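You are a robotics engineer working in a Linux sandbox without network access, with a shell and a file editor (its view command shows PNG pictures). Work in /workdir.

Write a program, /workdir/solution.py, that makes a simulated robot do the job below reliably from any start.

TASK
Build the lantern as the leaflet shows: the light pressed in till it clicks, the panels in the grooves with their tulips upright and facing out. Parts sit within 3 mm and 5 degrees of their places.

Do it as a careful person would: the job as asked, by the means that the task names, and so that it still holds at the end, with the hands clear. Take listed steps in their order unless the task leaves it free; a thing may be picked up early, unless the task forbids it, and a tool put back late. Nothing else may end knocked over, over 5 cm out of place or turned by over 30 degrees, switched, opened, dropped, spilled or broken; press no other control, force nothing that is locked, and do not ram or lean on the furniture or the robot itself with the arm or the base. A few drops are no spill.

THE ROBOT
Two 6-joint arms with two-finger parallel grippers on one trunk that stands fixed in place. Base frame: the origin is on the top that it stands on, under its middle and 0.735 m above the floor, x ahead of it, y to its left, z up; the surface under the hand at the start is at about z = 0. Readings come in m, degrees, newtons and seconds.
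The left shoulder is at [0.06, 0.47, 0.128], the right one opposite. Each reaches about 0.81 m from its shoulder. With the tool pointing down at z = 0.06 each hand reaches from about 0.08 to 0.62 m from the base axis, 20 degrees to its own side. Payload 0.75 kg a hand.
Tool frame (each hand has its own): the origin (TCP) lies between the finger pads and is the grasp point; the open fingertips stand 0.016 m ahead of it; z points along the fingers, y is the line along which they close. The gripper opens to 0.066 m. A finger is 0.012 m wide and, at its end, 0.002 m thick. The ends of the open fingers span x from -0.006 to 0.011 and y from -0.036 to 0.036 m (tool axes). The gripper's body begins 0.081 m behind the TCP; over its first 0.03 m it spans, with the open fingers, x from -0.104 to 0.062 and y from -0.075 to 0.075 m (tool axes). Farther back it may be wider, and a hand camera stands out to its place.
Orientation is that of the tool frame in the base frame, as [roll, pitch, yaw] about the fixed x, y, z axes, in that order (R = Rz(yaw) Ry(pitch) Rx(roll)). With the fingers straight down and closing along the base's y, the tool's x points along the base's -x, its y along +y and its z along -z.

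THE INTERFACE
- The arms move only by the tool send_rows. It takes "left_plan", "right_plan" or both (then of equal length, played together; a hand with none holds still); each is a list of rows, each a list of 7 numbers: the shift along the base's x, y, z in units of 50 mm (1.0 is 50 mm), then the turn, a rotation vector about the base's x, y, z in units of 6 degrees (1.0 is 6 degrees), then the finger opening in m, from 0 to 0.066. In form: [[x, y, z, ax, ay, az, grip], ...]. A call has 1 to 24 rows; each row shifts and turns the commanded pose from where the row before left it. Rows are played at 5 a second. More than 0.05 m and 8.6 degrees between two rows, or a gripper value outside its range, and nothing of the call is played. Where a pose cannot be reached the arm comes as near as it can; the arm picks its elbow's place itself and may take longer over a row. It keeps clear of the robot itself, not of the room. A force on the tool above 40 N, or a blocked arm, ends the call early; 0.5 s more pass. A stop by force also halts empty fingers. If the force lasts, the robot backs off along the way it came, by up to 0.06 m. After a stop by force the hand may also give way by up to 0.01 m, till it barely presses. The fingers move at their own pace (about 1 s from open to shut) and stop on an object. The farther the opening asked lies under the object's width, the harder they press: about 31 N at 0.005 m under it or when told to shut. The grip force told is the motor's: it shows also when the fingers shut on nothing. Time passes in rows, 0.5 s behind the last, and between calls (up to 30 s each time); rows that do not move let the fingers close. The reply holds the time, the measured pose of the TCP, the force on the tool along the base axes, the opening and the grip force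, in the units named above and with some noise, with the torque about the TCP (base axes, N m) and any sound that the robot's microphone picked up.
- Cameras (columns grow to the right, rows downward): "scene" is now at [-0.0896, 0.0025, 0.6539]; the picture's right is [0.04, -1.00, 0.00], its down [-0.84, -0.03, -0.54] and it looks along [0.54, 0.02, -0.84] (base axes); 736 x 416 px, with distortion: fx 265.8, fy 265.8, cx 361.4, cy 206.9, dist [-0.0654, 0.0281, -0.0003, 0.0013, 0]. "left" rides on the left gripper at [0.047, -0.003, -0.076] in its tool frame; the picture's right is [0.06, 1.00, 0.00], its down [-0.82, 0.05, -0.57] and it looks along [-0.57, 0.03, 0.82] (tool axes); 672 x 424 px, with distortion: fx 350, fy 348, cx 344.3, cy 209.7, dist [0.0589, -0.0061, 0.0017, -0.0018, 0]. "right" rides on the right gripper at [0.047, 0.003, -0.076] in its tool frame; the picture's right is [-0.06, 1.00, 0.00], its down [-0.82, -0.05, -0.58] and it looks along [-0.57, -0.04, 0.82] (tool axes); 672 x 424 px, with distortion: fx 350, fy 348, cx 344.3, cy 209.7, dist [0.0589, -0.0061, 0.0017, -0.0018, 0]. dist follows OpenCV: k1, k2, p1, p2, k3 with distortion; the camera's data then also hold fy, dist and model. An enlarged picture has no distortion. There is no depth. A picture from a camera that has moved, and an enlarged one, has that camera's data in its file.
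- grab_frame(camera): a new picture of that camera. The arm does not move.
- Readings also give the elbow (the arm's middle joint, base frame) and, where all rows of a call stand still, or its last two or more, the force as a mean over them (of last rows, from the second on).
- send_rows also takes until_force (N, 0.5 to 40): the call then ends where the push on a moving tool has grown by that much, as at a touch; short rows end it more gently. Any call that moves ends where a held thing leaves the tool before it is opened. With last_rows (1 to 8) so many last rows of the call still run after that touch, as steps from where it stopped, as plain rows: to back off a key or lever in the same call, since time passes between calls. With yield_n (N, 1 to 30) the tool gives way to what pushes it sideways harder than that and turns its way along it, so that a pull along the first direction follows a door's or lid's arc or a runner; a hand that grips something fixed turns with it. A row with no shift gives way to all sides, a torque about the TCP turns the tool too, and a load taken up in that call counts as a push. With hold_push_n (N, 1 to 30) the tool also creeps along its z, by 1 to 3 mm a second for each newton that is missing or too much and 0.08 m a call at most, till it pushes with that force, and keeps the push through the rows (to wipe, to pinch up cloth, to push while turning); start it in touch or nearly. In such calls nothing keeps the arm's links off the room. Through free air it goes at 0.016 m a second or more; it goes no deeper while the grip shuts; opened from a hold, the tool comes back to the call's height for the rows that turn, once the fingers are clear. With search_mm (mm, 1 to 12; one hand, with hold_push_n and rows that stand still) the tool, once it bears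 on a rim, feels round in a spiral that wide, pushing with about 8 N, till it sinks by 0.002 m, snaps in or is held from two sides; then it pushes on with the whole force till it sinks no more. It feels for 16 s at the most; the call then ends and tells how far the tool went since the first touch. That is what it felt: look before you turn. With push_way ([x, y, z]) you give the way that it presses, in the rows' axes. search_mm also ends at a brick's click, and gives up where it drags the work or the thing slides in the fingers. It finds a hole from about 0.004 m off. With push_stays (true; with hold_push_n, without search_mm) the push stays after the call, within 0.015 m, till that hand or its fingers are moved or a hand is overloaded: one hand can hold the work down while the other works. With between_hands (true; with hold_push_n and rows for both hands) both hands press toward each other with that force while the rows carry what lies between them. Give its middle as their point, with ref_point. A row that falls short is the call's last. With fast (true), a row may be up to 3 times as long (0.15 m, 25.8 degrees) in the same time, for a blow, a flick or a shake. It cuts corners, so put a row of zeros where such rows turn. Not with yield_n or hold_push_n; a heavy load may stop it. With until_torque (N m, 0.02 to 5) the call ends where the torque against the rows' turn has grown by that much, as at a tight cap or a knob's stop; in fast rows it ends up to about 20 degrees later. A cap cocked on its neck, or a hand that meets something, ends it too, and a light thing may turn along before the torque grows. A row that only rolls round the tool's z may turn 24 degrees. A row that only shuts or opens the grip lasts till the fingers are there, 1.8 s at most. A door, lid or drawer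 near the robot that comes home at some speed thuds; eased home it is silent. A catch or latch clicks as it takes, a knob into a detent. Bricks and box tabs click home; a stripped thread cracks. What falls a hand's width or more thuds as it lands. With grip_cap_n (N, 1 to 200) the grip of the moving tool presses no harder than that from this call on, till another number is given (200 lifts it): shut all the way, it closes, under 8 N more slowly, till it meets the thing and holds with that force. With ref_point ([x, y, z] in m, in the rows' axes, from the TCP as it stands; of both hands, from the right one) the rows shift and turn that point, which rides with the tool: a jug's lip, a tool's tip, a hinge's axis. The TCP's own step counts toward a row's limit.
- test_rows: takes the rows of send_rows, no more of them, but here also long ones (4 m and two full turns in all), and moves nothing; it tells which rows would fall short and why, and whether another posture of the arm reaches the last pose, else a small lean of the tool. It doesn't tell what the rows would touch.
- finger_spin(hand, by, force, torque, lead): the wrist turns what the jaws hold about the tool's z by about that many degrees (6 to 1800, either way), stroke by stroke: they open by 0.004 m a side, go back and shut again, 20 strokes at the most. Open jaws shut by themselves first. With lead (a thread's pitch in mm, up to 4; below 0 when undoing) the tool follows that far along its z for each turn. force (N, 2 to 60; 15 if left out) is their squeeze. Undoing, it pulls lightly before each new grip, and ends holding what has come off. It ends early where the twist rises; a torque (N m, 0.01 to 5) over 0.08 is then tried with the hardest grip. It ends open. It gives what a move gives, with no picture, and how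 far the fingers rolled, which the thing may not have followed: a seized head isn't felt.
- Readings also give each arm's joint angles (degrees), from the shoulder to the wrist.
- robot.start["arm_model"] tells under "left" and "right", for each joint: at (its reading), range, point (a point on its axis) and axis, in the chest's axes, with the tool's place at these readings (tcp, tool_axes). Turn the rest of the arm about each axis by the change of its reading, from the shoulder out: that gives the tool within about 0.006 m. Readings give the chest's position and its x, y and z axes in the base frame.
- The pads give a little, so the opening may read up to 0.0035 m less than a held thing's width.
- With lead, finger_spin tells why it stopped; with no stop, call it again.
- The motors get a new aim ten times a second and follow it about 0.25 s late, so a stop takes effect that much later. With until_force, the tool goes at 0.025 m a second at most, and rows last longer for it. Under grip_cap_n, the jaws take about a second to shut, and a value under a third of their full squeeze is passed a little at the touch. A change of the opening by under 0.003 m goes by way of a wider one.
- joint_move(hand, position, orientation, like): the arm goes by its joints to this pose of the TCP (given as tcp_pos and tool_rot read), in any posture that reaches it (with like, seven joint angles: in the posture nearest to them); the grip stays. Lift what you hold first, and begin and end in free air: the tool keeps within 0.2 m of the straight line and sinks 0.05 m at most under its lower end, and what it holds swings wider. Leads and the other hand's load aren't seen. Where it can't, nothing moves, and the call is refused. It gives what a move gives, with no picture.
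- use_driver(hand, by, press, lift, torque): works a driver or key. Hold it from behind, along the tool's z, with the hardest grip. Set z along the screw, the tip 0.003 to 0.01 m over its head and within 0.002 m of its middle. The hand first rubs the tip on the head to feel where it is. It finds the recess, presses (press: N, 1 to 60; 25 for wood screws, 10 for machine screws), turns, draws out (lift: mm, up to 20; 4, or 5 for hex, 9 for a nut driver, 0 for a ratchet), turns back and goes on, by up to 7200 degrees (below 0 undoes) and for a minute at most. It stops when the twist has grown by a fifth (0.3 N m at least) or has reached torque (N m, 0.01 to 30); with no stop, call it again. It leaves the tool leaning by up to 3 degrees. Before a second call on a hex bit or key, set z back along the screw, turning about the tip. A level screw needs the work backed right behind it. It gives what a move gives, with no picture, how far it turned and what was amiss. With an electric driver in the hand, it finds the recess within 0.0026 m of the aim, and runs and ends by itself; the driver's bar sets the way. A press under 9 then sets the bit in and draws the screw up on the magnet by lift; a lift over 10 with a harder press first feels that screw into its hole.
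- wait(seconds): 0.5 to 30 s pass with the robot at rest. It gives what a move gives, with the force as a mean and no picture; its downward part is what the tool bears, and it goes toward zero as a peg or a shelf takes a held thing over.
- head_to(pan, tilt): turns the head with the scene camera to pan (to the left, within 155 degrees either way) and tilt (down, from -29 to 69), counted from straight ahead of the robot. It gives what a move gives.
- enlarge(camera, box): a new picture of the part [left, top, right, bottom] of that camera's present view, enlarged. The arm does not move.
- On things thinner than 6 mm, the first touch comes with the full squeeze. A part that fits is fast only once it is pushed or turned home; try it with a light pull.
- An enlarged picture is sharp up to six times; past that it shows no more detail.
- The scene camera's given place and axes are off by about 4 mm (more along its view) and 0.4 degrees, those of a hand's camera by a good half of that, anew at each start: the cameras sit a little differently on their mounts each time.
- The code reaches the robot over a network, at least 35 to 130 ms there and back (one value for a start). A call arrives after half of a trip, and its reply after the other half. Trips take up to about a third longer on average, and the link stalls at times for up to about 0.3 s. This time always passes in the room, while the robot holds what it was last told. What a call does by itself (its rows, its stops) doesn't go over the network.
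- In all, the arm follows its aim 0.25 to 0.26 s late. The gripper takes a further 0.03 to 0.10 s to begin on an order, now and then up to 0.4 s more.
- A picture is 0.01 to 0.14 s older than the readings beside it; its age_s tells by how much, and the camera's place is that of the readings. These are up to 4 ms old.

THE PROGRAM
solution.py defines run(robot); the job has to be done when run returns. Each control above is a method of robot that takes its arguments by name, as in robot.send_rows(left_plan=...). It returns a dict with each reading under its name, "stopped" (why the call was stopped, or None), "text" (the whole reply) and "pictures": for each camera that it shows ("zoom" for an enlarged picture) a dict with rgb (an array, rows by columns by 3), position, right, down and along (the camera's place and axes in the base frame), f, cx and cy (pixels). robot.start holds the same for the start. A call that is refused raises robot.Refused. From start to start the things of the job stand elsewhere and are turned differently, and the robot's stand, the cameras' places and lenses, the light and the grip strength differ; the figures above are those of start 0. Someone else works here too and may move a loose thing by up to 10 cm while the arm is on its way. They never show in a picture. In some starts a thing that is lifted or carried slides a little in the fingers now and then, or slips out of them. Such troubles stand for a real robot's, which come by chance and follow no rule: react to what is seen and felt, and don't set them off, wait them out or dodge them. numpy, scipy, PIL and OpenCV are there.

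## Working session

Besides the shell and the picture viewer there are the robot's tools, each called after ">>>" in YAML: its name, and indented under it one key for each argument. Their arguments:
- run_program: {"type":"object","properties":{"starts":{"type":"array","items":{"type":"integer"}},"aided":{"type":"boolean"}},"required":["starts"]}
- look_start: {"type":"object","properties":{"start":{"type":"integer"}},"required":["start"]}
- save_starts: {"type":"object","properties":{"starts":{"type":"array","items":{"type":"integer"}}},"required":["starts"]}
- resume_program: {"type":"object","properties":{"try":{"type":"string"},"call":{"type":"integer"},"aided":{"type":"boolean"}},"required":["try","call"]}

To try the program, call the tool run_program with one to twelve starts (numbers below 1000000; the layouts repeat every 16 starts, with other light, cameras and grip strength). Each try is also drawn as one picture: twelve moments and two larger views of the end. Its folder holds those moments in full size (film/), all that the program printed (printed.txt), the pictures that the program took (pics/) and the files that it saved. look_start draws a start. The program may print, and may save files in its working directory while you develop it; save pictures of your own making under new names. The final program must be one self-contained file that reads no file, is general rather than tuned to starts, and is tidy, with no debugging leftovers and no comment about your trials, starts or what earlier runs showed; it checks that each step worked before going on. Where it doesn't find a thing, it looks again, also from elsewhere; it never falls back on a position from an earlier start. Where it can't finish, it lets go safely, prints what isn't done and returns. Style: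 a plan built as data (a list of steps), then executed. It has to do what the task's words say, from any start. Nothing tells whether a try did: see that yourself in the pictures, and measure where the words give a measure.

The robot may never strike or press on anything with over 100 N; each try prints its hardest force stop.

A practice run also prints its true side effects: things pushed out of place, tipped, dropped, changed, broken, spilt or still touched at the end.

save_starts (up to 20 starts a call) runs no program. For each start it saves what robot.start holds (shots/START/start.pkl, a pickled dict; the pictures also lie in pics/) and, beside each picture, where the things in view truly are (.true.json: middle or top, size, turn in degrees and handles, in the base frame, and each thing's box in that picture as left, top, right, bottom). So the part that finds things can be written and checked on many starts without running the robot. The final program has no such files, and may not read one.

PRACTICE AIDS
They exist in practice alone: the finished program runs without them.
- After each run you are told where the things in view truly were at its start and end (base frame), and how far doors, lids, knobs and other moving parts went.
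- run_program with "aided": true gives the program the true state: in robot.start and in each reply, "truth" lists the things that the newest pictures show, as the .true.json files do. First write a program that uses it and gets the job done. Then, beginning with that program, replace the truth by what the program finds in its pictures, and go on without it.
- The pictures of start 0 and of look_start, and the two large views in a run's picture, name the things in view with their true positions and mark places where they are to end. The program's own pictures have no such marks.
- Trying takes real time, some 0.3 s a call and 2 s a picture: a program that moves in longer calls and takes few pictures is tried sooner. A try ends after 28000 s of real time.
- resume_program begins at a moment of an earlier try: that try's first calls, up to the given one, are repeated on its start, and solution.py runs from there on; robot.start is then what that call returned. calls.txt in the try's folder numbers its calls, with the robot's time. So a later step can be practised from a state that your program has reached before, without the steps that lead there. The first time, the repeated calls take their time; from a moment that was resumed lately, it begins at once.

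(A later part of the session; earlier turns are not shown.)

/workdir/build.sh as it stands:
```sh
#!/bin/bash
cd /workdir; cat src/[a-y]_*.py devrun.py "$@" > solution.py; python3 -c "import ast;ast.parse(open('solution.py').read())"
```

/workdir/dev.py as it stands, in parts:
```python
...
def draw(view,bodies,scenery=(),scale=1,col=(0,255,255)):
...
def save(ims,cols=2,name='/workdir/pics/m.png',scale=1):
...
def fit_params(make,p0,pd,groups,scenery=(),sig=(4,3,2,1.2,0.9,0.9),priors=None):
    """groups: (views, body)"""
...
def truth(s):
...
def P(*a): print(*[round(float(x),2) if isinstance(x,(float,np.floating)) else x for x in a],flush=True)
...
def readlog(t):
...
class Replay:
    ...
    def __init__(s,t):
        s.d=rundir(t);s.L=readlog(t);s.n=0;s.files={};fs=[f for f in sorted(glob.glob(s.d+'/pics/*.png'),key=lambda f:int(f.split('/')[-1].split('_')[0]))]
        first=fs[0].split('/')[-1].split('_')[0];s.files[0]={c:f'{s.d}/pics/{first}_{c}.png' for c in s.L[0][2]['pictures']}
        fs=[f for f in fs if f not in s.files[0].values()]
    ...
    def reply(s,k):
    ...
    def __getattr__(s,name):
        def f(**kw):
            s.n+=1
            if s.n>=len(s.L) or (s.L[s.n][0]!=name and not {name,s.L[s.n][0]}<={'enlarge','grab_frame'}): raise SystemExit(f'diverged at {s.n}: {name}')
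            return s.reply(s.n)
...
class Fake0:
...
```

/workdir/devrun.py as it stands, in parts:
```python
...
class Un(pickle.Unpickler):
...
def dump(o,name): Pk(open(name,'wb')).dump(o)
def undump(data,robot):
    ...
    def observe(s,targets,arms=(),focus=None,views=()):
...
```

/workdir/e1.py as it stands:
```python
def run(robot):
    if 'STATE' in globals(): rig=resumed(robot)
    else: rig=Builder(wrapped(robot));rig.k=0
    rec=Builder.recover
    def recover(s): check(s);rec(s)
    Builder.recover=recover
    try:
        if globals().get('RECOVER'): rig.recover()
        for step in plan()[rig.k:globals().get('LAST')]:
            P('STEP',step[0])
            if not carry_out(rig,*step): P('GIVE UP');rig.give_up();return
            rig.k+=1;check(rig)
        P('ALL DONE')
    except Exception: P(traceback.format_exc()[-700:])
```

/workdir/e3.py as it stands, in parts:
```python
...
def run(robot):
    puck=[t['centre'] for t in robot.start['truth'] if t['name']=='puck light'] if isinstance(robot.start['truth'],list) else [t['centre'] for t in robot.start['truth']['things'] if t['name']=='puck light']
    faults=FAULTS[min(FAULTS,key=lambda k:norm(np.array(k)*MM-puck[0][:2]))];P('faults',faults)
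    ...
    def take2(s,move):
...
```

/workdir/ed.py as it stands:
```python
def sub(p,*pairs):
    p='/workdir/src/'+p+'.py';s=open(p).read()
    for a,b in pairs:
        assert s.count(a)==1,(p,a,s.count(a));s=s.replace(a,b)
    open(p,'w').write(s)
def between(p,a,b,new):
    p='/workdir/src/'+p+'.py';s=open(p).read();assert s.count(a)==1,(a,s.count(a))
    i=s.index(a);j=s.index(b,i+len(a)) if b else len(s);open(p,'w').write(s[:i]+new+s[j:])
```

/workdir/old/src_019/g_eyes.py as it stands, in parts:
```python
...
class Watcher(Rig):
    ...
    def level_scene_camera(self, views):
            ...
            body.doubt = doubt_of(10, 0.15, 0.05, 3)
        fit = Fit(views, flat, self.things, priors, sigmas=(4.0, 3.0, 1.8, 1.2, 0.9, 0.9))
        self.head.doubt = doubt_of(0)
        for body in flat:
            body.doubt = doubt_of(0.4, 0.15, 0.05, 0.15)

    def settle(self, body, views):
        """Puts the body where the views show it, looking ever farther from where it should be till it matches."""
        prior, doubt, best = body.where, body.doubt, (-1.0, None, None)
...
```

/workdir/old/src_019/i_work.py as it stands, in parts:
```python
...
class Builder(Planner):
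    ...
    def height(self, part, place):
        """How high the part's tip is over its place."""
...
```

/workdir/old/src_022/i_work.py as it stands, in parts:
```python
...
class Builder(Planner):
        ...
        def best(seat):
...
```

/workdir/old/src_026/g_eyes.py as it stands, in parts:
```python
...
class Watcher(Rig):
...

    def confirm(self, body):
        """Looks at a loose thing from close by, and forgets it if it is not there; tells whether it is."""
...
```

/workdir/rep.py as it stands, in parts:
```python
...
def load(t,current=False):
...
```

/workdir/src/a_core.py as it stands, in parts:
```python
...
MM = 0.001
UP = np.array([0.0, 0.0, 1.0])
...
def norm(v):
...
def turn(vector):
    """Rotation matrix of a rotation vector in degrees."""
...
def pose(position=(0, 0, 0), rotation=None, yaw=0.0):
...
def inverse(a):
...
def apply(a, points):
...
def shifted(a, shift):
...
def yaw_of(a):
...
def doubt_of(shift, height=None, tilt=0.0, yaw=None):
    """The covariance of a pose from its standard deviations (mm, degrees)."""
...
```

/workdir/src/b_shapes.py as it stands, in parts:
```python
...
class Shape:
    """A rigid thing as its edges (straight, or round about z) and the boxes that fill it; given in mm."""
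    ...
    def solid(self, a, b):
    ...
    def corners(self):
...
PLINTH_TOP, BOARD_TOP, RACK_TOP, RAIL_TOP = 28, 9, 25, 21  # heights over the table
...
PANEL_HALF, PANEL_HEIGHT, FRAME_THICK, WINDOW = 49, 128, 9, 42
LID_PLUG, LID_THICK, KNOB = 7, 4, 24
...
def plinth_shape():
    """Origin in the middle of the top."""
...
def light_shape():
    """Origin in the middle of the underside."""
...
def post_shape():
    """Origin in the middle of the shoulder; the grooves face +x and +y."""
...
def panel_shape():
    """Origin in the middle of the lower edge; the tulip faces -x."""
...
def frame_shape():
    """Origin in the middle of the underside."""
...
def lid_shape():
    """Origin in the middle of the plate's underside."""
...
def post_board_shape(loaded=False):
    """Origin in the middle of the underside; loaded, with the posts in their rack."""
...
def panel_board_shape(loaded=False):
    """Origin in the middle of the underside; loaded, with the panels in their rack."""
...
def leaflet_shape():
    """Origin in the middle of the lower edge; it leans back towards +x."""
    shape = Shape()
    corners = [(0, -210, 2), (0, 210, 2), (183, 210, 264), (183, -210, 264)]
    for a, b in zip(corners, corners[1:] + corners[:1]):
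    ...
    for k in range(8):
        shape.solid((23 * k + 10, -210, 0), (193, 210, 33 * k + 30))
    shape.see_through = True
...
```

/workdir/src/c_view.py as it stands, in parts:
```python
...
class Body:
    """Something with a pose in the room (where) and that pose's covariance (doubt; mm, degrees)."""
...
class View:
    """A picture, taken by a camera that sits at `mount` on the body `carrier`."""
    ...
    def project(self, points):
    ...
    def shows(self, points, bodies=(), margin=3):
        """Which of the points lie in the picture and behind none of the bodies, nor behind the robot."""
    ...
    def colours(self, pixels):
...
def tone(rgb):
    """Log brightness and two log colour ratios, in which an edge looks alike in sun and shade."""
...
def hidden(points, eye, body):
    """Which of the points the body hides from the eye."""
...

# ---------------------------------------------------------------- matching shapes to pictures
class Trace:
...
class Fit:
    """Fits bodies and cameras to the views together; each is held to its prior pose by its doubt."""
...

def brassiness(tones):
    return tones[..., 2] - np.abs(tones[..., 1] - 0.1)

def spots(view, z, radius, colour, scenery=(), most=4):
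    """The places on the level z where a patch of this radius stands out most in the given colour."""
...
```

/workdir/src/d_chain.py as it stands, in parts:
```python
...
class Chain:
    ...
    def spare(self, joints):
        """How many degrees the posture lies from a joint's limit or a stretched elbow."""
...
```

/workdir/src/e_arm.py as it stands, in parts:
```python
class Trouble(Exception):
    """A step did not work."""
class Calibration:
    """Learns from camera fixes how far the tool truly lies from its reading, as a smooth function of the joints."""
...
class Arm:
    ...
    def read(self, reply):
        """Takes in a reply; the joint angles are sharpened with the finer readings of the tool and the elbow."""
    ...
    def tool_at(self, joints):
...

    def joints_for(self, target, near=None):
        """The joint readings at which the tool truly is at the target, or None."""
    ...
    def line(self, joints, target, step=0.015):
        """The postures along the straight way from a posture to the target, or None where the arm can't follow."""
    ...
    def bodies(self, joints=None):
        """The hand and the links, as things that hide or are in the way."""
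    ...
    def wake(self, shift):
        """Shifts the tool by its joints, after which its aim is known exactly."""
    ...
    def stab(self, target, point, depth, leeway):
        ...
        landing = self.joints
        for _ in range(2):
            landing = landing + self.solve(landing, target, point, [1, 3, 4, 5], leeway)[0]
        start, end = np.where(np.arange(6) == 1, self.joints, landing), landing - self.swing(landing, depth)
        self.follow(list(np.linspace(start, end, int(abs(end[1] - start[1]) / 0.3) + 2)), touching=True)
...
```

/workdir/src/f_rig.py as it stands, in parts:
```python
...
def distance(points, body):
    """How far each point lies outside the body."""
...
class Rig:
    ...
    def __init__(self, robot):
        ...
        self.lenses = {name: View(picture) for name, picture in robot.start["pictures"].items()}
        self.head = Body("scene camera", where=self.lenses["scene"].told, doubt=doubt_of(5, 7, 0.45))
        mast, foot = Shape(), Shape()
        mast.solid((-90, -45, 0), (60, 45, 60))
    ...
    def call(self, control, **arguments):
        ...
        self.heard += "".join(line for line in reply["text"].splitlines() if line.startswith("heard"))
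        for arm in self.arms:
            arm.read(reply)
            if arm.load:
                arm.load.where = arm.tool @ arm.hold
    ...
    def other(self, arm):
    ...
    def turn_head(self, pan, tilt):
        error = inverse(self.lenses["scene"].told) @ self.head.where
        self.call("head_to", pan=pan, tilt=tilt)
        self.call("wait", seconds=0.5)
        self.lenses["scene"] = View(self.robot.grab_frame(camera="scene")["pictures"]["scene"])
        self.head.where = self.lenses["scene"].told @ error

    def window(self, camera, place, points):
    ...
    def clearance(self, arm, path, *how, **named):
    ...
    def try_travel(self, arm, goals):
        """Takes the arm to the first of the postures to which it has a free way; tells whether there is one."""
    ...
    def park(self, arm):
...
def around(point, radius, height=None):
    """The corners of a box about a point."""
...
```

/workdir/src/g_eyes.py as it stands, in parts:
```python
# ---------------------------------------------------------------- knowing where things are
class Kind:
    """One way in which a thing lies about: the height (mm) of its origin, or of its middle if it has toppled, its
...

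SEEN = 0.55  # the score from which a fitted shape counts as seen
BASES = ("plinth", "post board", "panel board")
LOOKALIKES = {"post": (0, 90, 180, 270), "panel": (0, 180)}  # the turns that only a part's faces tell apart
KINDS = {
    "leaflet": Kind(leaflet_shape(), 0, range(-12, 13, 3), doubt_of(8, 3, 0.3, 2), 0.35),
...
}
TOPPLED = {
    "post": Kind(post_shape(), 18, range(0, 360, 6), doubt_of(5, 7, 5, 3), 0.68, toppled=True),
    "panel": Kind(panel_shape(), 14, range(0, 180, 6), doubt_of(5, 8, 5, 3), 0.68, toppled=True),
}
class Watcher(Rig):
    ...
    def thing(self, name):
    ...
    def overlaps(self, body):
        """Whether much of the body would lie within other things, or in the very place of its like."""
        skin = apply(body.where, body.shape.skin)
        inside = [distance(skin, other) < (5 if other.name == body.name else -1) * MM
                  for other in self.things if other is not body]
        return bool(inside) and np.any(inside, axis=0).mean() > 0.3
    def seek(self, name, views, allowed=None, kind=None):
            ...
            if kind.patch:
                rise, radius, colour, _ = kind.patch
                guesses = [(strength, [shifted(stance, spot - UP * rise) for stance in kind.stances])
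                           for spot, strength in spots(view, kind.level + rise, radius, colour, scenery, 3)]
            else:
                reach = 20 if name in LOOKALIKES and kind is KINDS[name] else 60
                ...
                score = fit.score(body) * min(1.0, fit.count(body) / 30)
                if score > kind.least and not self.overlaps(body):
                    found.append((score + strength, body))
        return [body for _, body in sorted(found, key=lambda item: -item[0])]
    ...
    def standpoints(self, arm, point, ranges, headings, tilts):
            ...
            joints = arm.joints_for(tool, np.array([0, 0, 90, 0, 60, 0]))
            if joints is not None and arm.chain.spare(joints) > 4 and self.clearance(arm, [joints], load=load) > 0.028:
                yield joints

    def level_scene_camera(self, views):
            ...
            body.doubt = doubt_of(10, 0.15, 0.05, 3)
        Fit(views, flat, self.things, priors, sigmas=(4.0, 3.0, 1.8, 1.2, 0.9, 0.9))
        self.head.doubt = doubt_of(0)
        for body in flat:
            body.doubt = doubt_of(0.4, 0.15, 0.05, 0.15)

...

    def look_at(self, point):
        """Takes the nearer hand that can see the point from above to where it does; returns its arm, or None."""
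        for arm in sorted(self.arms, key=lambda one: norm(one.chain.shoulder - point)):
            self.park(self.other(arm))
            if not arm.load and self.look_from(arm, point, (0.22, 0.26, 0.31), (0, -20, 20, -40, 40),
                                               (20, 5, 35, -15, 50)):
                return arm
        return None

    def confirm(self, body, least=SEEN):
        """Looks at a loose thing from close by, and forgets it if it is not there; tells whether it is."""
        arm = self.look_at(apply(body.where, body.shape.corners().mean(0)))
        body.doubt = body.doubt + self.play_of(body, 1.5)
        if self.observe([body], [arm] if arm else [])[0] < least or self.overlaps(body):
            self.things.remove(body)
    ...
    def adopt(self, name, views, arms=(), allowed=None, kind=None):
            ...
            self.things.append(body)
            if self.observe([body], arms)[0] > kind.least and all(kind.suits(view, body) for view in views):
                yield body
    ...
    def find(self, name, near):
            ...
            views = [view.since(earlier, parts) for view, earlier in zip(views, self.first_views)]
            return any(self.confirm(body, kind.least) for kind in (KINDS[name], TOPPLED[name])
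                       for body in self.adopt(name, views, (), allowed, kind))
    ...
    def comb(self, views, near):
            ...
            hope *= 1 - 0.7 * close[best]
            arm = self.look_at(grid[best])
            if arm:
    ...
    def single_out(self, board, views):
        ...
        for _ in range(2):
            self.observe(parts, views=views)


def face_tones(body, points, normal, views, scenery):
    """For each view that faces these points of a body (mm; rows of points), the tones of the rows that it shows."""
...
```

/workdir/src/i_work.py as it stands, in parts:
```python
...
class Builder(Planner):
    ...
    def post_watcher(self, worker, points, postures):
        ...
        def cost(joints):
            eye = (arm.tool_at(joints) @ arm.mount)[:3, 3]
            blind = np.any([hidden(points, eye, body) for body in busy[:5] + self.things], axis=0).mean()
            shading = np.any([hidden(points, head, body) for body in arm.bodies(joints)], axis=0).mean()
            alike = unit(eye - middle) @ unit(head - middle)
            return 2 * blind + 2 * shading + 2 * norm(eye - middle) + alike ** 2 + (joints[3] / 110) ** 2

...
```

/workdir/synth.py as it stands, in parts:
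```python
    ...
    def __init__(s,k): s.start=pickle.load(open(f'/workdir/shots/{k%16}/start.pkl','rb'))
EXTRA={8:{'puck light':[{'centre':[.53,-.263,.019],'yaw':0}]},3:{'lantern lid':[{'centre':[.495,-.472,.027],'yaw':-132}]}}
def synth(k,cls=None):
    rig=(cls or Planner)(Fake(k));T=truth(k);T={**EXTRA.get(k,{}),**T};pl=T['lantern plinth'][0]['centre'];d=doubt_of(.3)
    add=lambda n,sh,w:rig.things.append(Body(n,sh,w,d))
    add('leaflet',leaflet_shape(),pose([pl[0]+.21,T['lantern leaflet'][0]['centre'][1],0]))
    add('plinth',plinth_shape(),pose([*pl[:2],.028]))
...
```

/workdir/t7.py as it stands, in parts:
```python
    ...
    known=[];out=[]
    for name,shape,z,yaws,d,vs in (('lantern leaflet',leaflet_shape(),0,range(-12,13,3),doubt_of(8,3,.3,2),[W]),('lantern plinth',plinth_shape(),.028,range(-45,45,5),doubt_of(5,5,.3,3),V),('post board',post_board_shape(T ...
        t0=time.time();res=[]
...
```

View /workdir/pics/m.png

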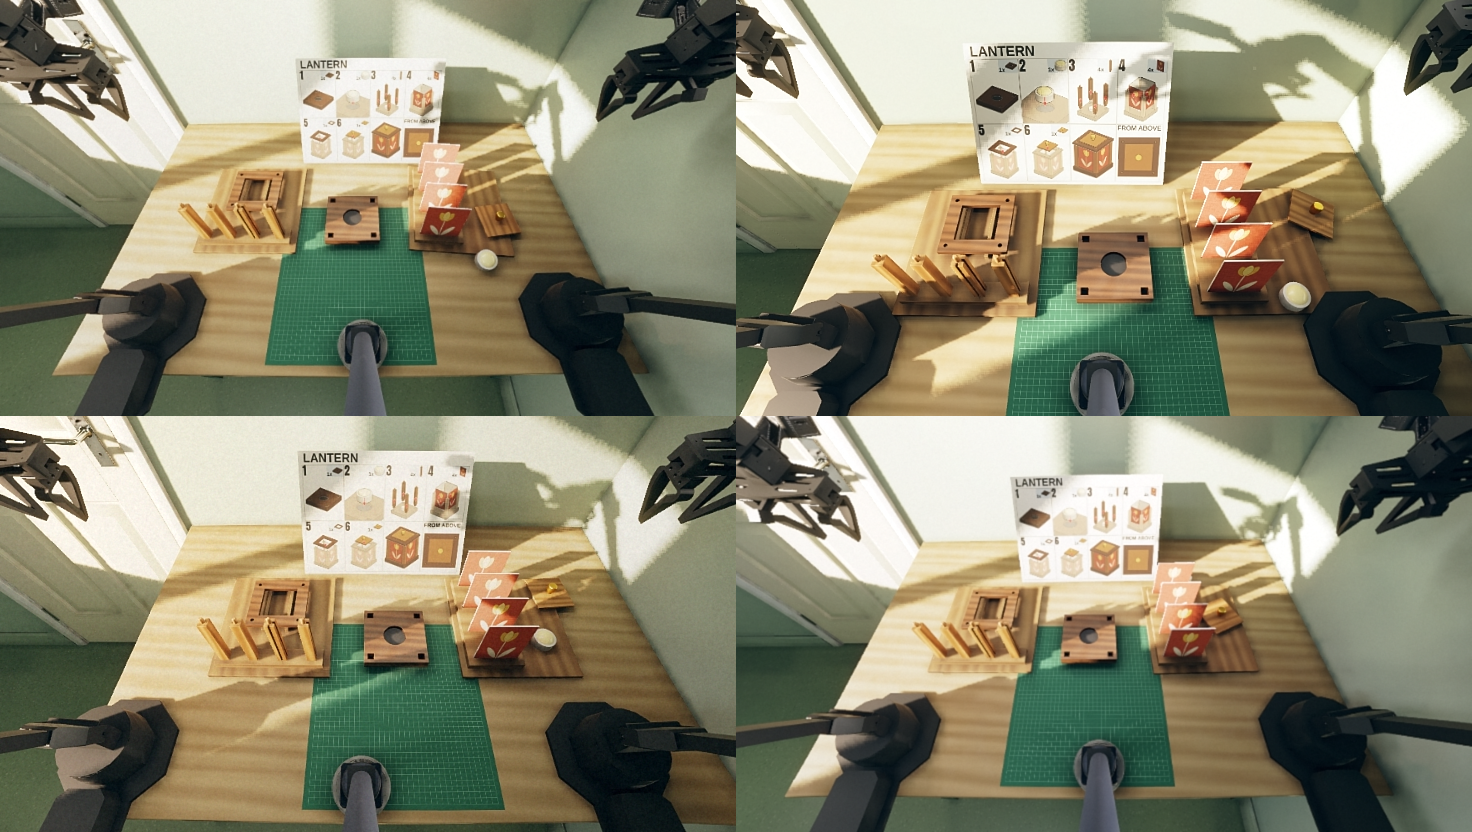

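```bash
cd /workdir && cat > /tmp/e.py <<'EOF'
from ed import *
sub('c_view',('''def brassiness(tones):''','''def warmth(tones):
    return tones[..., 1]


def brassiness(tones):'''))
between('g_eyes','class Kind:','SEEN = 0.55','''class Tint:
    """A telling colour of a thing: a measure of tones, the least that it has, and where on the thing (mm)."""

    def __init__(self, measure, least, points):
        self.measure, self.least, self.points = measure, least, np.array(points) * MM

    def suits(self, view, body):
        """Whether the body has this colour, as far as the view shows it."""
        points = apply(body.where, self.points)
        points = points[view.shows(points)]
        return 2 * len(points) < len(self.points) or (
            np.median(self.measure(tone(view.colours(view.project(points))))) > self.least)


class Kind:
    """One way in which a thing lies about: the height (mm) of its origin, or of its middle if it has toppled, its
    yaws, and their doubt; the score from which it counts as found; its tint; and, if it is sought by that tint, the
    radius (mm) of the patch."""

    def __init__(self, shape, level, yaws, doubt, least, tint=None, patch=0.0, toppled=False):
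        rest = pose(rotation=turn([0, 90, 0])) @ pose(-shape.corners().mean(0)) if toppled else pose()
        self.shape, self.level, self.stances = shape, level * MM, [pose(yaw=yaw) @ rest for yaw in yaws]
        self.doubt, self.least, self.tint, self.patch = doubt, least, tint, patch * MM

    def suits(self, views, body):
        return self.tint is None or all(self.tint.suits(view, body) for view in views)


def dots(z, *halves):
    """The corners and the middles of the sides of squares at this height."""
    return [(half * x, half * y, z) for half in halves for x in (-1, 0, 1) for y in (-1, 0, 1) if x or y]


''')
between('g_eyes','KINDS = {','TOPPLED = {','''PAPER = Tint(paleness, 2.0, [(0.7 * z, y, z) for y in range(-195, 200, 30) for z in range(10, 260, 24)])
KINDS = {
    "leaflet": Kind(leaflet_shape(), 0, range(-12, 13, 3), doubt_of(8, 3, 0.3, 2), 0.25, PAPER),
    "plinth": Kind(plinth_shape(), PLINTH_TOP, range(-45, 45, 5), doubt_of(5, 5, 0.3, 3), 0.7,
                   Tint(warmth, 0.1, dots(0, 35, 65))),
    "post board": Kind(post_board_shape(True), 0, range(-21, 22, 3), doubt_of(6, 5, 0.3, 2), 0.55),
    "panel board": Kind(panel_board_shape(True), 0, range(-21, 22, 3), doubt_of(6, 5, 0.3, 2), 0.55),
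    "frame": Kind(frame_shape(), RAIL_TOP, range(-45, 45, 5), doubt_of(5, 5, 2, 3), 0.7,
                  Tint(warmth, 0.1, dots(FRAME_THICK, 48, 64))),
    "light": Kind(light_shape(), 5, [0], doubt_of(4, 4, 8, 0), 0.6, Tint(paleness, 2.0, dots(19, 7.5, 14)), 25),
    "lid": Kind(lid_shape(), 14, range(-45, 45, 10), doubt_of(4, 4, 5, 5), 0.65,
                Tint(brassiness, 0.6, dots(KNOB, 3, 6)), 10.5),
    "post": Kind(post_shape(), 24, range(-45, 45, 15), doubt_of(6, 9, 2, 6), 0.68),
    "panel": Kind(panel_shape(), 15, range(-15, 16, 5), doubt_of(5, 8, 5, 3), 0.68),
}
''')
sub('g_eyes',('''                rise, radius, colour, _ = kind.patch
                guesses = [(strength, [shifted(stance, spot - UP * rise) for stance in kind.stances])
                           for spot, strength in spots(view, kind.level + rise, radius, colour, scenery, 3)]
''','''                rise = kind.tint.points[0, 2]
                guesses = [(strength, [shifted(stance, spot - UP * rise) for stance in kind.stances])
                           for spot, strength in spots(view, kind.level + rise, kind.patch, kind.tint.measure, scenery)]
'''),
('''kind.least and all(kind.suits(view, body) for view in views):''','''kind.least and kind.suits(views, body):'''),
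('''                if score > kind.least and not self.overlaps(body):
''','''                P('   cand',name,body,views,score,strength)
                if score > kind.least and kind.suits(views, body) and not self.overlaps(body):
'''))
sub('c_view',('def spots(view, z, radius, colour, scenery=(), most=4)','def spots(view, z, radius, colour, scenery=(), most=3)'))
EOF
PYTHONPATH=. python3 /tmp/e.py
cat > t41.py <<'EOF'
# survey perception stats on recorded runs
import dev
from dev import *
EXTRA={8:{'puck light':[{'centre':[.53,-.263,.019],'yaw':0}]},3:{'lantern lid':[{'centre':[.495,-.472,.027],'yaw':-132}]}}
TN={'leaflet':'lantern leaflet','plinth':'lantern plinth','post board':'post board','panel board':'panel board','frame':'top frame','lid':'lantern lid','light':'puck light'}
C=[]
def PP(*a):
    if a[0]=='   cand':
        _,name,body,views,score,strength=a;k=KINDS[name].tint;m=[]
        if k:
            for v in views:
                p=apply(body.where,k.points);p=p[v.shows(p)]
                if 2*len(p)>=len(k.points): m.append(float(np.median(k.measure(tone(v.colours(v.project(p)))))))
        sk=apply(body.where,body.shape.skin);d=np.min([distance(sk,o) for o in B.things] or [np.ones(len(sk))],axis=0)
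        C.append((t,name,err(body),score,strength,min(m,default=np.nan),float((d<-.001).mean()),float((d<-.005).mean())))
dev.P=PP
def err(b):
    c=np.array(T[TN[b.name]][0]['centre'][:2])-([.098,0] if b.name=='leaflet' else 0);return norm(b.where[:2,3]-c)/MM
runs=[d.split('/')[-1] for d in sorted(glob.glob('/workdir/runs/0[2-9]*'))]
runs=[r for r in runs if r[:3] not in('022','024')]
for t in runs[int(sys.argv[1])::2]:
    try: r=Replay(t)
    except Exception as e: print(t,'skip');continue
    s=int(t.split('start')[1]);T={**EXTRA.get(s%16,{}),**truth(s)};B=Builder(r)
    ks=[k for k,l in enumerate(r.L) if l[0] in('grab_frame','enlarge') and l[1]['camera']=='scene']
    for a in B.arms: a.read(r.L[ks[0]-1][2])
    B.head.where=View(r.reply(ks[0])['pictures']['scene']).told;bl=[b for a in B.arms for b in a.bodies()]
    V=[View(list(r.reply(k)['pictures'].values())[0],B.head,blockers=bl) for k in ks[:6]];o=[]
    for name,views in (("leaflet",V[:1]),("plinth",V[1:3]),("post board",V[1:2]),("panel board",V[2:3]),('frame',V[1:2]),('lid',V[1:3]),('light',V[1:3])):
        if name=='frame': B.level_scene_camera(V[1:3] if s==143 else V[3:6])
        f=B.seek(name,views)
        if f: B.things.append(f[0])
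        if not f or err(f[0])>(25 if name=='leaflet' else 14): o.append((name,f and round(err(f[0]))))
    if o: print(t,o,flush=True)
pickle.dump(C,open(f'/tmp/c{sys.argv[1]}.pkl','wb'))
EOF
cat > t42.py <<'EOF'
import pickle,numpy as np
np.set_printoptions(precision=2,suppress=True,linewidth=200)
C=pickle.load(open('/tmp/c0.pkl','rb'))+pickle.load(open('/tmp/c1.pkl','rb'));print(len({c[0] for c in C}),'runs')
for n in dict.fromkeys(c[1] for c in C):
    lim=25 if n=='leaflet' else 14;best={};worst={}
    for c in C:
        if c[1]==n:
            D=best if c[2]<lim else worst
            if c[0] not in D or c[3]+c[4]>D[c[0]][3]+D[c[0]][4]: D[c[0]]=c
    for lab,D in(('true',best),('false',worst)):
        a=np.array([c[3:] for c in D.values()])
        if len(a): print(n,lab,len(a),*[f'{k}{np.nanpercentile(a[:,i],[0,10,50,90,100])}' for i,k in enumerate(('sc','str','tint','ov1','ov5')) if np.nanmax(np.nan_to_num(a[:,i]))>0])
    print('   margin',np.sort([best[t][3]+best[t][4]-worst[t][3]-worst[t][4] for t in best if t in worst])[:6])
EOF
export OMP_NUM_THREADS=1; time (timeout 570 python3 t41.py 0 > o1.txt 2>&1 & timeout 570 python3 t41.py 1 > o2.txt 2>&1; wait); cat o1.txt o2.txt; python3 t42.py 2>/dev/null
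```

```text
020_start1 [('light', [])]
021_start35 [('light', [])]
023_start52 [('leaflet', 26)]
023_start57 [('light', [])]
025_start65 [('light', [])]
025_start67 [('light', [])]
026_start104 [('light', [])]
026_start113 [('light', [])]
028_start129 [('light', [])]
028_start136 [('light', [])]
021_start40 [('light', 476)]
Traceback (most recent call last):
  File "/workdir/t41.py", line 30, in <module>
    if name=='frame': B.level_scene_camera(V[1:3] if s==143 else V[3:6])
                      ~~~~~~~~~~~~~~~~~~~~^^^^^^^^^^^^^^^^^^^^^^^^^^^^^^
  File "/workdir/src/g_eyes.py", line 174, in level_scene_camera
    priors = {body: pose([*body.where[:2, 3], KINDS[body.name].level], yaw=yaw_of(body.where)) for body in flat}
                           ^^^^^^^^^^
AttributeError: 'NoneType' object has no attribute 'where'
real	5m54.901s
user	7m16.836s
sys	0m1.082s
```

```bash
cd /workdir && sed -i "s/        if name=='frame': B.level/        if name=='frame' and len(B.things)<4: break\n        if name=='frame': B.level/" t41.py && export OMP_NUM_THREADS=1; timeout 570 python3 t41.py 1;  python3 t42.py 2>/dev/null
```

```text
021_start40 [('light', 476)]
021_start47 [('leaflet', 294), ('plinth', []), ('panel board', [])]
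023_start56 [('light', [])]
023_start58 [('leaflet', 27), ('light', [])]
025_start64 [('light', [])]
025_start81 [('light', [])]
026_start97 [('light', [])]
026_start99 [('light', [])]
027_start3 [('leaflet', 27), ('light', [])]
028_start131 [('light', [])]
028_start138 [('light', 434)]
50 runs
leaflet true 50 sc[0.56 0.58 0.63 0.7  0.73] tint[2.51 2.57 2.62 2.7  2.73]
leaflet false 50 sc[0.03 0.44 0.54 0.63 0.73] tint[1.55 1.63 2.03 2.67 2.73]
   margin [-0.09 -0.07 -0.07 -0.01 -0.01 -0.01]
plinth true 50 sc[0.87 0.9  0.94 0.96 0.97] tint[0.3  0.35 0.39 0.43 0.45] ov1[0.   0.   0.   0.   0.78] ov5[0.   0.   0.   0.   0.76]
plinth false 50 sc[0.65 0.67 0.78 0.8  0.82] tint[-0.94 -0.9  -0.82  0.23  0.45] ov1[0.   0.   0.   0.47 1.  ] ov5[0.   0.   0.   0.35 0.62]
   margin [0.11 0.12 0.12 0.12 0.12 0.13]
post board true 50 sc[0.75 0.76 0.79 0.81 0.82] ov1[0. 0. 0. 0. 0.] ov5[0. 0. 0. 0. 0.]
post board false 50 sc[0.53 0.58 0.64 0.67 0.69] ov1[0.   0.   0.   0.1  0.13] ov5[0.   0.   0.   0.06 0.09]
   margin [0.1  0.11 0.12 0.12 0.13 0.13]
panel board true 50 sc[0.72 0.74 0.76 0.79 0.8 ] ov1[0.   0.   0.   0.   0.47] ov5[0.  0.  0.  0.  0.4]
panel board false 50 sc[0.48 0.58 0.6  0.67 0.71] ov1[0.   0.   0.   0.11 0.57] ov5[0.   0.   0.   0.07 0.54]
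   margin [0.05 0.05 0.06 0.06 0.07 0.07]
frame true 49 sc[0.89 0.89 0.91 0.92 0.93] tint[0.39 0.41 0.47 0.5  0.51] ov1[0.   0.   0.03 0.05 0.05]
frame false 49 sc[0.44 0.63 0.84 0.88 0.9 ] tint[-0.99 -0.92 -0.87  0.35  0.42] ov1[0.   0.   0.   0.64 0.81] ov5[0.   0.   0.   0.56 0.67]
   margin [0.   0.01 0.01 0.01 0.02 0.03]
lid true 49 sc[0.79 0.8  0.83 0.88 0.89] str[0.32 0.35 0.43 0.56 0.58] tint[0.67 0.7  0.8  0.9  0.94] ov1[0.   0.   0.03 0.12 0.15]
lid false 49 sc[0.71 0.74 0.81 0.85 0.87] str[0.11 0.13 0.15 0.2  0.25] tint[-1.06 -0.91 -0.6   0.13  0.31] ov1[0.   0.   0.08 0.23 0.59] ov5[0.   0.   0.03 0.17 0.43]
   margin [0.19 0.19 0.2  0.21 0.21 0.22]
light true 45 sc[0.7  0.8  0.9  0.94 0.96] str[0.22 0.41 0.52 0.61 1.03] tint[2.24 2.3  2.4  2.5  2.58] ov1[0.   0.   0.01 0.35 0.35]
light false 49 sc[0.35 0.42 0.58 0.65 0.76] str[0.16 0.19 0.23 0.33 0.43] tint[1.59 1.93 2.09 2.74 2.76] ov1[0.   0.   0.08 0.42 0.51] ov5[0.   0.   0.02 0.11 0.25]
   margin [0.13 0.28 0.43 0.44 0.44 0.45]
```

```bash
cd /workdir && for n in light lid; do for d in runs/02[5-8]*; do sed -n '/STEP find/,/STEP lay/p' $d/out.txt | grep -E "obs.* $n .* r\[" | awk '{print $4}'; done | sort -n | tr '\n' ' '; echo; done; python3 mont.py 2 0.5 runs/028_start129/o113.jpg runs/028_start129/o117.jpg runs/028_start138/o065.jpg runs/028_start138/o112.jpg
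```

```text
0.33 0.63 0.66 0.70 0.74 0.74 0.75 0.76 0.76 0.78 0.78 0.78 0.80 0.80 0.81 0.81 0.82 0.83 0.87 0.87 0.87 0.87 0.87 0.88 0.88 0.89 0.89 0.89 0.89 0.90 0.90 0.90 0.92 0.92 0.92 
0.52 0.67 0.72 0.76 0.77 0.80 0.80 0.81 0.81 0.82 0.82 0.82 0.82 0.82 0.82 0.83 0.83 0.84 0.84 0.85 0.85 0.86 0.87 0.88 0.88 0.88 0.89 0.89 0.90 0.91 
```

View /workdir/pics/m.png

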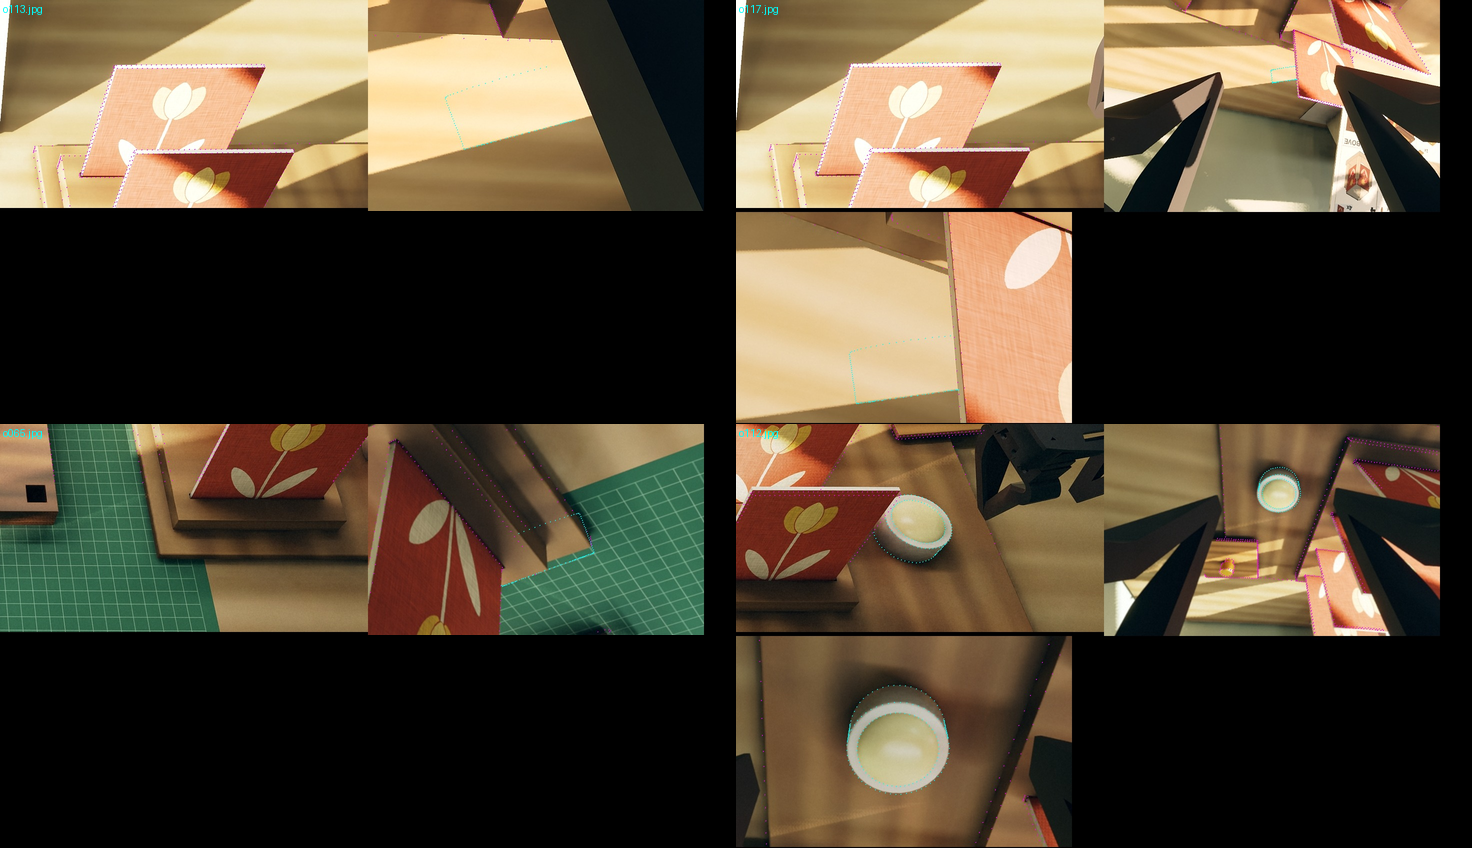

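```bash
cd /workdir && cat > /tmp/e.py <<'EOF'
from ed import *
sub('g_eyes',('PAPER = Tint(paleness, 2.0,','PAPER = Tint(paleness, 2.3,'),
('doubt_of(8, 3, 0.3, 2), 0.25, PAPER','doubt_of(8, 3, 0.3, 2), 0.35, PAPER'),
('''        skin = apply(body.where, body.shape.skin)
        inside = [distance(skin, other) < (5 if other.name == body.name else -1) * MM
''','''        skin, depth = apply(body.where, body.shape.skin), 1 if body.name in TOPPLED else 6
        inside = [distance(skin, other) < (5 if other.name == body.name else -depth) * MM
'''),
('''            if joints is not None and arm.chain.spare(joints) > 4 and self.clearance(arm, [joints], load=load) > 0.028:
                yield joints
''','''            easy = joints is not None and arm.chain.spare(joints) > 4 and -40 < joints[0] < 105
            if easy and self.clearance(arm, [joints], load=load) > 0.028:
                yield joints
'''),
('''        Fit(views, flat, self.things, priors, sigmas=(4.0, 3.0, 1.8, 1.2, 0.9, 0.9))
        self.head.doubt = doubt_of(0)
        for body in flat:
''','''        fit = Fit(views, flat, self.things, priors, sigmas=(4.0, 3.0, 1.8, 1.2, 0.9, 0.9))
        P('  level',*[fit.score(body) for body in flat])
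        self.head.doubt = doubt_of(0)
        for body in flat:
            if fit.score(body) < KINDS[body.name].least:
                raise Trouble(f"the {body.name} is not clearly seen")
'''),
('''        """Takes the nearer hand that can see the point from above to where it does; returns its arm, or None."""
        for arm in sorted(self.arms, key=lambda one: norm(one.chain.shoulder - point)):
            self.park(self.other(arm))
            if not arm.load and self.look_from(arm, point, (0.22, 0.26, 0.31), (0, -20, 20, -40, 40),
                                               (20, 5, 35, -15, 50)):
                return arm
''','''        """Takes the nearer hand that can do so to where it best sees the points; returns its arm, or None."""
        middle, others = points.mean(0), [other for other in self.things if other is not body]
        for arm in sorted(self.arms, key=lambda one: norm(one.chain.shoulder - middle)):
            self.park(self.other(arm))
            places = self.standpoints(arm, middle, (0.22, 0.26, 0.31), (0, -20, 20, -40, 40), (20, 5, 35, -15, 50))
            places = sorted(itertools.islice(places, 24), key=lambda q: int(4 * covered(points, arm.eye_at(q), others)))
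            if not arm.load and self.try_travel(arm, places[:3]):
                return arm
'''),
('def look_at(self, point):','def look_at(self, points, body=None):'),
('''    def confirm(self, body, least=SEEN):''','''    def confirm(self, body):'''),
('''self.look_at(apply(body.where, body.shape.corners().mean(0)))''','''self.look_at(apply(body.where, body.shape.skin), body)'''),
('''[0] < least or self.overlaps''','''[0] < KINDS[body.name].least or self.overlaps'''),
('self.confirm(body, kind.least) for kind','self.confirm(body) for kind'),
('arm = self.look_at(grid[best])','arm = self.look_at(around(grid[best], 0.02, 0.005))'),
('''        for _ in range(2):
            self.observe(parts, views=views)
''','''        self.observe(parts, views=views)
        if np.median(self.observe(parts, views=views)) < SEEN:
            raise Trouble(f"the rack on the {board.name} is not clearly seen")
'''),
('''        for arm in self.arms:
            arm.wake([-0.015''','''        for arm in self.arms:
            arm.calibration = Calibration(arm.chain)
            arm.wake([-0.015'''))
sub('c_view',('''# ---------------------------------------------------------------- matching shapes''','''def covered(points, eye, bodies):
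    """The share of the points that the bodies hide from the eye."""
    return np.any([hidden(points, eye, body) for body in bodies], axis=0).mean()


# ---------------------------------------------------------------- matching shapes'''))
sub('e_arm',('''    def joints_for(self''','''    def eye_at(self, joints):
        return apply(self.tool_at(joints), self.mount[:3, 3])

    def joints_for(self'''))
sub('i_work',('''            eye = (arm.tool_at(joints) @ arm.mount)[:3, 3]
            blind = np.any([hidden(points, eye, body) for body in busy[:5] + self.things], axis=0).mean()
            shading = np.any([hidden(points, head, body) for body in arm.bodies(joints)], axis=0).mean()
''','''            eye = arm.eye_at(joints)
            blind = covered(points, eye, busy[:5] + self.things) + covered(points, head, arm.bodies(joints))
'''),('2 * blind + 2 * shading +','2 * blind +'))
sub('f_rig',('''        self.head = Body("scene camera", where=self.lenses["scene"].told, doubt=doubt_of(5, 7, 0.45))
''','''        self.head = None  # the scene camera, once it has been aimed
'''),('''        error = inverse(self.lenses["scene"].told) @ self.head.where
''',''),('''        self.head.where = self.lenses["scene"].told @ error
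''','''        self.head = Body("scene camera", where=self.lenses["scene"].told, doubt=doubt_of(5, 7, 0.45))
'''))
EOF
PYTHONPATH=. python3 /tmp/e.py; sed -i "s/    B.head.where=View(r.reply(ks\[0\])\['pictures'\]\['scene'\]).told;/    B.head=Body('h',None,View(r.reply(ks[0])['pictures']['scene']).told,doubt_of(5,7,.45));/; s/^def PP(\*a):/LV=[]\ndef PP(*a):\n    if a[0]=='  level': LV.append(a[1:])/" t41.py; echo "print('level',np.min(LV,0),np.median(LV,0))" >> t41.py
cat > t43.py <<'EOF'
from dev import *
for d in sorted(glob.glob('runs/02[68]*')):
    L=readlog(d[5:]);q=np.array([[r['left_joint angles'][0],r['right_joint angles'][0]] for n,k,r in L if 'left_joint angles' in r]);print(d[5:],q.min(0),q.max(0),end=' | ')
EOF
python3 t43.py
export OMP_NUM_THREADS=1; time (timeout 570 python3 t41.py 0 > o1.txt 2>&1 & timeout 570 python3 t41.py 1 > o2.txt 2>&1; wait); cat o1.txt o2.txt
```

```text
026_start100 [ 4.5 -2.2] [86.6 73.8] | 026_start102 [-30.2   4.7] [87.5 71.1] | 026_start104 [-29.6   4.4] [88.7 67.9] | 026_start108 [-19.8   4.9] [77.5 85.9] | 026_start113 [ 4.8 -5. ] [111.1  76.2] | 026_start97 [ 4.7 -4.8] [ 85.7 102. ] | 026_start98 [  4.6 -17. ] [87. 74.] | 026_start99 [ 4.7 -2.5] [87.8 72.9] | 028_start129 [   4.9 -126.9] [84.1 81. ] | 028_start131 [ 4.4 -4. ] [88.  72.7] | 028_start133 [  4.6 -14. ] [71.1 74.5] | 028_start134 [-29.3   4.7] [88.7 72.3] | 028_start136 [-29.9   4.4] [89.3 69.2] | 028_start138 [   4.5 -137.8] [71.3 74. ] | 028_start140 [-19.5   3.7] [88.1 68.4] | 028_start143 [4.6 4.5] [ 77.9 153.6] | 023_start52 [('leaflet', 26)]
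026_start104 [('light', [])]
028_start136 [('light', [])]
level [0.89 0.74 0.68] [0.91 0.78 0.71]
021_start40 [('light', 476)]
023_start56 [('light', [])]
023_start58 [('leaflet', 27)]
027_start3 [('leaflet', 27)]
level [0.89 0.74 0.69] [0.91 0.78 0.71]
real	6m53.232s
user	13m30.548s
sys	0m1.038s
```

```bash
cd /workdir && sed -i 's/-40 < joints\[0\] < 105/-60 < joints[0] < 115/; /P(.   cand/d' src/g_eyes.py && cat > t44.py <<'EOF'
from dev import *
for d in sorted(glob.glob('runs/02[5-8]*')):
    f=sorted(glob.glob(d+'/state_*.pkl'),key=lambda f:int(f.split('_')[-1][:-4]))
    if not f: continue
    s=int(d.split('start')[1]);b=undump(open(f[0],'rb').read(),Fake0());l=b.thing('leaflet');t=truth(s)['lantern leaflet'][0]
    print(s,((l.where[:3,3]-t['centre']+[.098,0,.133])/MM).round(),round(yaw_of(l.where)-t['yaw']-90),end='|')
EOF
python3 t44.py; python3 final.py; ./build.sh e1.py
```

```text
59 [-21.   1.  -1.] 0|60 [ 11.  -9. -11.] 3|61 [-4.  2. -4.] -4|64 [-15.  -5.  -5.] 4|65 [ 4.  4. -1.] 0|66 [-18.  -6.  -4.] 1|67 [-21. -10.  -0.] 0|81 [ 3. -2.  2.] 0|100 [-11.   5.   5.] -1|102 [-22.   3.  -3.] 0|104 [-6. -5.  5.] -1|108 [ 1. 13. -8.] -4|113 [-3. 11.  5.] 0|97 [8. 6. 2.] 0|98 [-1. 14. -3.] -5|99 [-3.  5. -3.] -5|1 [ 7. -0.  5.] 0|12 [-17.   3.  -7.] 1|2 [-7.  7.  8.] 0|3 [26. -7. -9.] -1|4 [-22.   2.  -8.] 0|6 [-20.   2.  -5.] 1|129 [ 9. -7. -1.] 0|131 [-22.  10.  -4.] -1|133 [ 18.   1. -12.] 0|134 [-13.  -3.  -2.] 1|136 [-1. -3.  1.] -1|138 [-585. -173.   -1.] 0|140 [-23.   2.  -2.] 0|143 [-301.  -43.    2.] -2|lines 2169 unused ['_', '__len__', '__lt__', 'run']
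undefined {'refusal', 'trouble'}
```

```bash
cd /workdir && cat > t45.py <<'EOF'
from dev import *
G=[];ims=[]
for t in ('028_start129','028_start131','028_start133','028_start134','028_start136','028_start138','028_start140','026_start97','026_start100'):
    d='runs/'+t;f=sorted(glob.glob(d+'/state_*.pkl'),key=lambda f:int(f.split('_')[-1][:-4]))
    s=int(d.split('start')[1]);b=undump(open(f[0],'rb').read(),Fake0());tr=truth(s)['lantern leaflet'][0]
    r=Replay(t);ks=[k for k,l in enumerate(r.L) if l[0] in('grab_frame','enlarge') and l[1]['camera']=='scene']
    V=[View(list(r.reply(k)['pictures'].values())[0],b.head) for k in ks[:3]]
    G.append((V,Body('l',leaflet_shape(),pose([*tr['centre'][:2],0],yaw=tr['yaw']+90)@pose((-.098,0,0)),doubt_of(.5,.1,.05,.4))))
print(tr)
def make(x0,z0,x1,z1,w):
    sh=Shape();c=[(x0,-w,z0),(x0,w,z0),(x1,w,z1),(x1,-w,z1)]
    for a,b in zip(c,c[1:]+c[:1]): sh.line(a,b)
    sh.solid((90,-10,0),(100,10,200));sh.see_through=True;return sh
ims=[draw(g[0][0],[g[1]],scale=3)[50:650,650:1500] for g in G[:2]]
print(fit_params(make,(0,2,183,264,210),(15,2,25,6,8),G,sig=(6,4,3,2,1.2,.9)))
ims+=[draw(g[0][0],[g[1]],scale=3)[50:650,650:1500] for g in G[:2]];save(ims,scale=.7)
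EOF
python3 t45.py
```

```text
{'name': 'lantern leaflet', 'centre': [0.63, -0.07, 0.133], 'size': [0.42, 0.193, 0.265], 'yaw': -91.0, 'tilt': 0, 'foot_top_z': [0.0, 0.265], 'box': [239, 67, 415, 202]}
(array([  5.48,  -1.47, 160.7 , 261.23, 212.52]), array([1.45, 1.55, 2.73, 1.47, 0.53]))
```

View /workdir/pics/m.png

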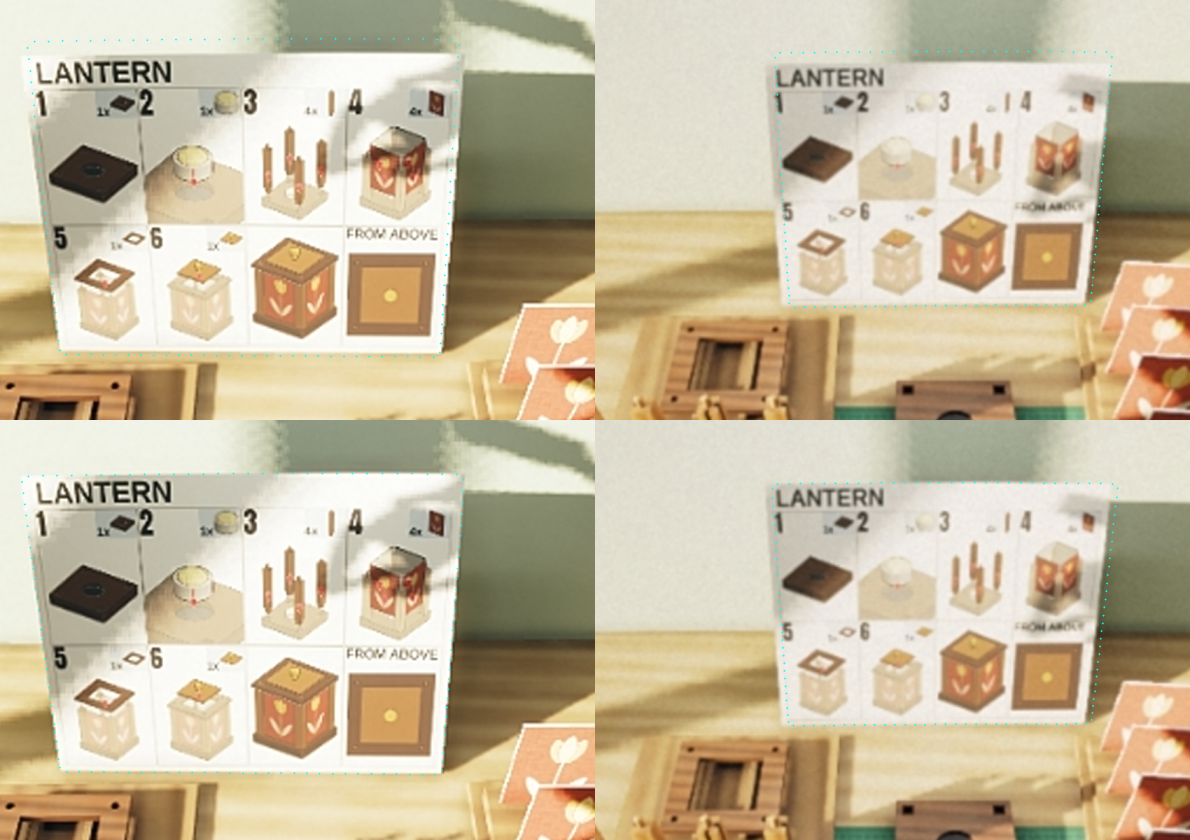

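```bash
cd /workdir && cat > /tmp/e.py <<'EOF'
from ed import *
sub('b_shapes',('(183, 210, 264), (183, -210, 264)','(155, 210, 263), (155, -210, 263)'),('(23 * k + 10, -210, 0)','(19.5 * k + 5, -210, 0)'))
sub('g_eyes',('(0.7 * z, y, z)','(0.59 * z, y, z)'),('''                if score > kind.least and kind.suits''','''                P('   cand',name,body,views,score,strength)
                if score > kind.least and kind.suits'''))
EOF
PYTHONPATH=. python3 /tmp/e.py; sed "s/for name,views in ((\"leaflet\",V\[:1\]),.*/for name,views in ((\"leaflet\",V[:1]),):/; \$d" t41.py > t46.py; export OMP_NUM_THREADS=1; (timeout 570 python3 t46.py 0 > o1.txt 2>&1 & timeout 570 python3 t46.py 1 > o2.txt 2>&1; wait); cat o1.txt o2.txt; python3 t42.py; sed -i '/P(.   cand/d' src/g_eyes.py; ./build.sh e1.py
```

```text
50 runs
leaflet true 50 sc[0.76 0.8  0.83 0.86 0.88] tint[2.55 2.59 2.64 2.72 2.76]
leaflet false 50 sc[0.06 0.45 0.53 0.66 0.7 ] tint[1.39 1.66 1.94 2.41 2.73]
   margin [0.12 0.12 0.14 0.15 0.17 0.17]
```

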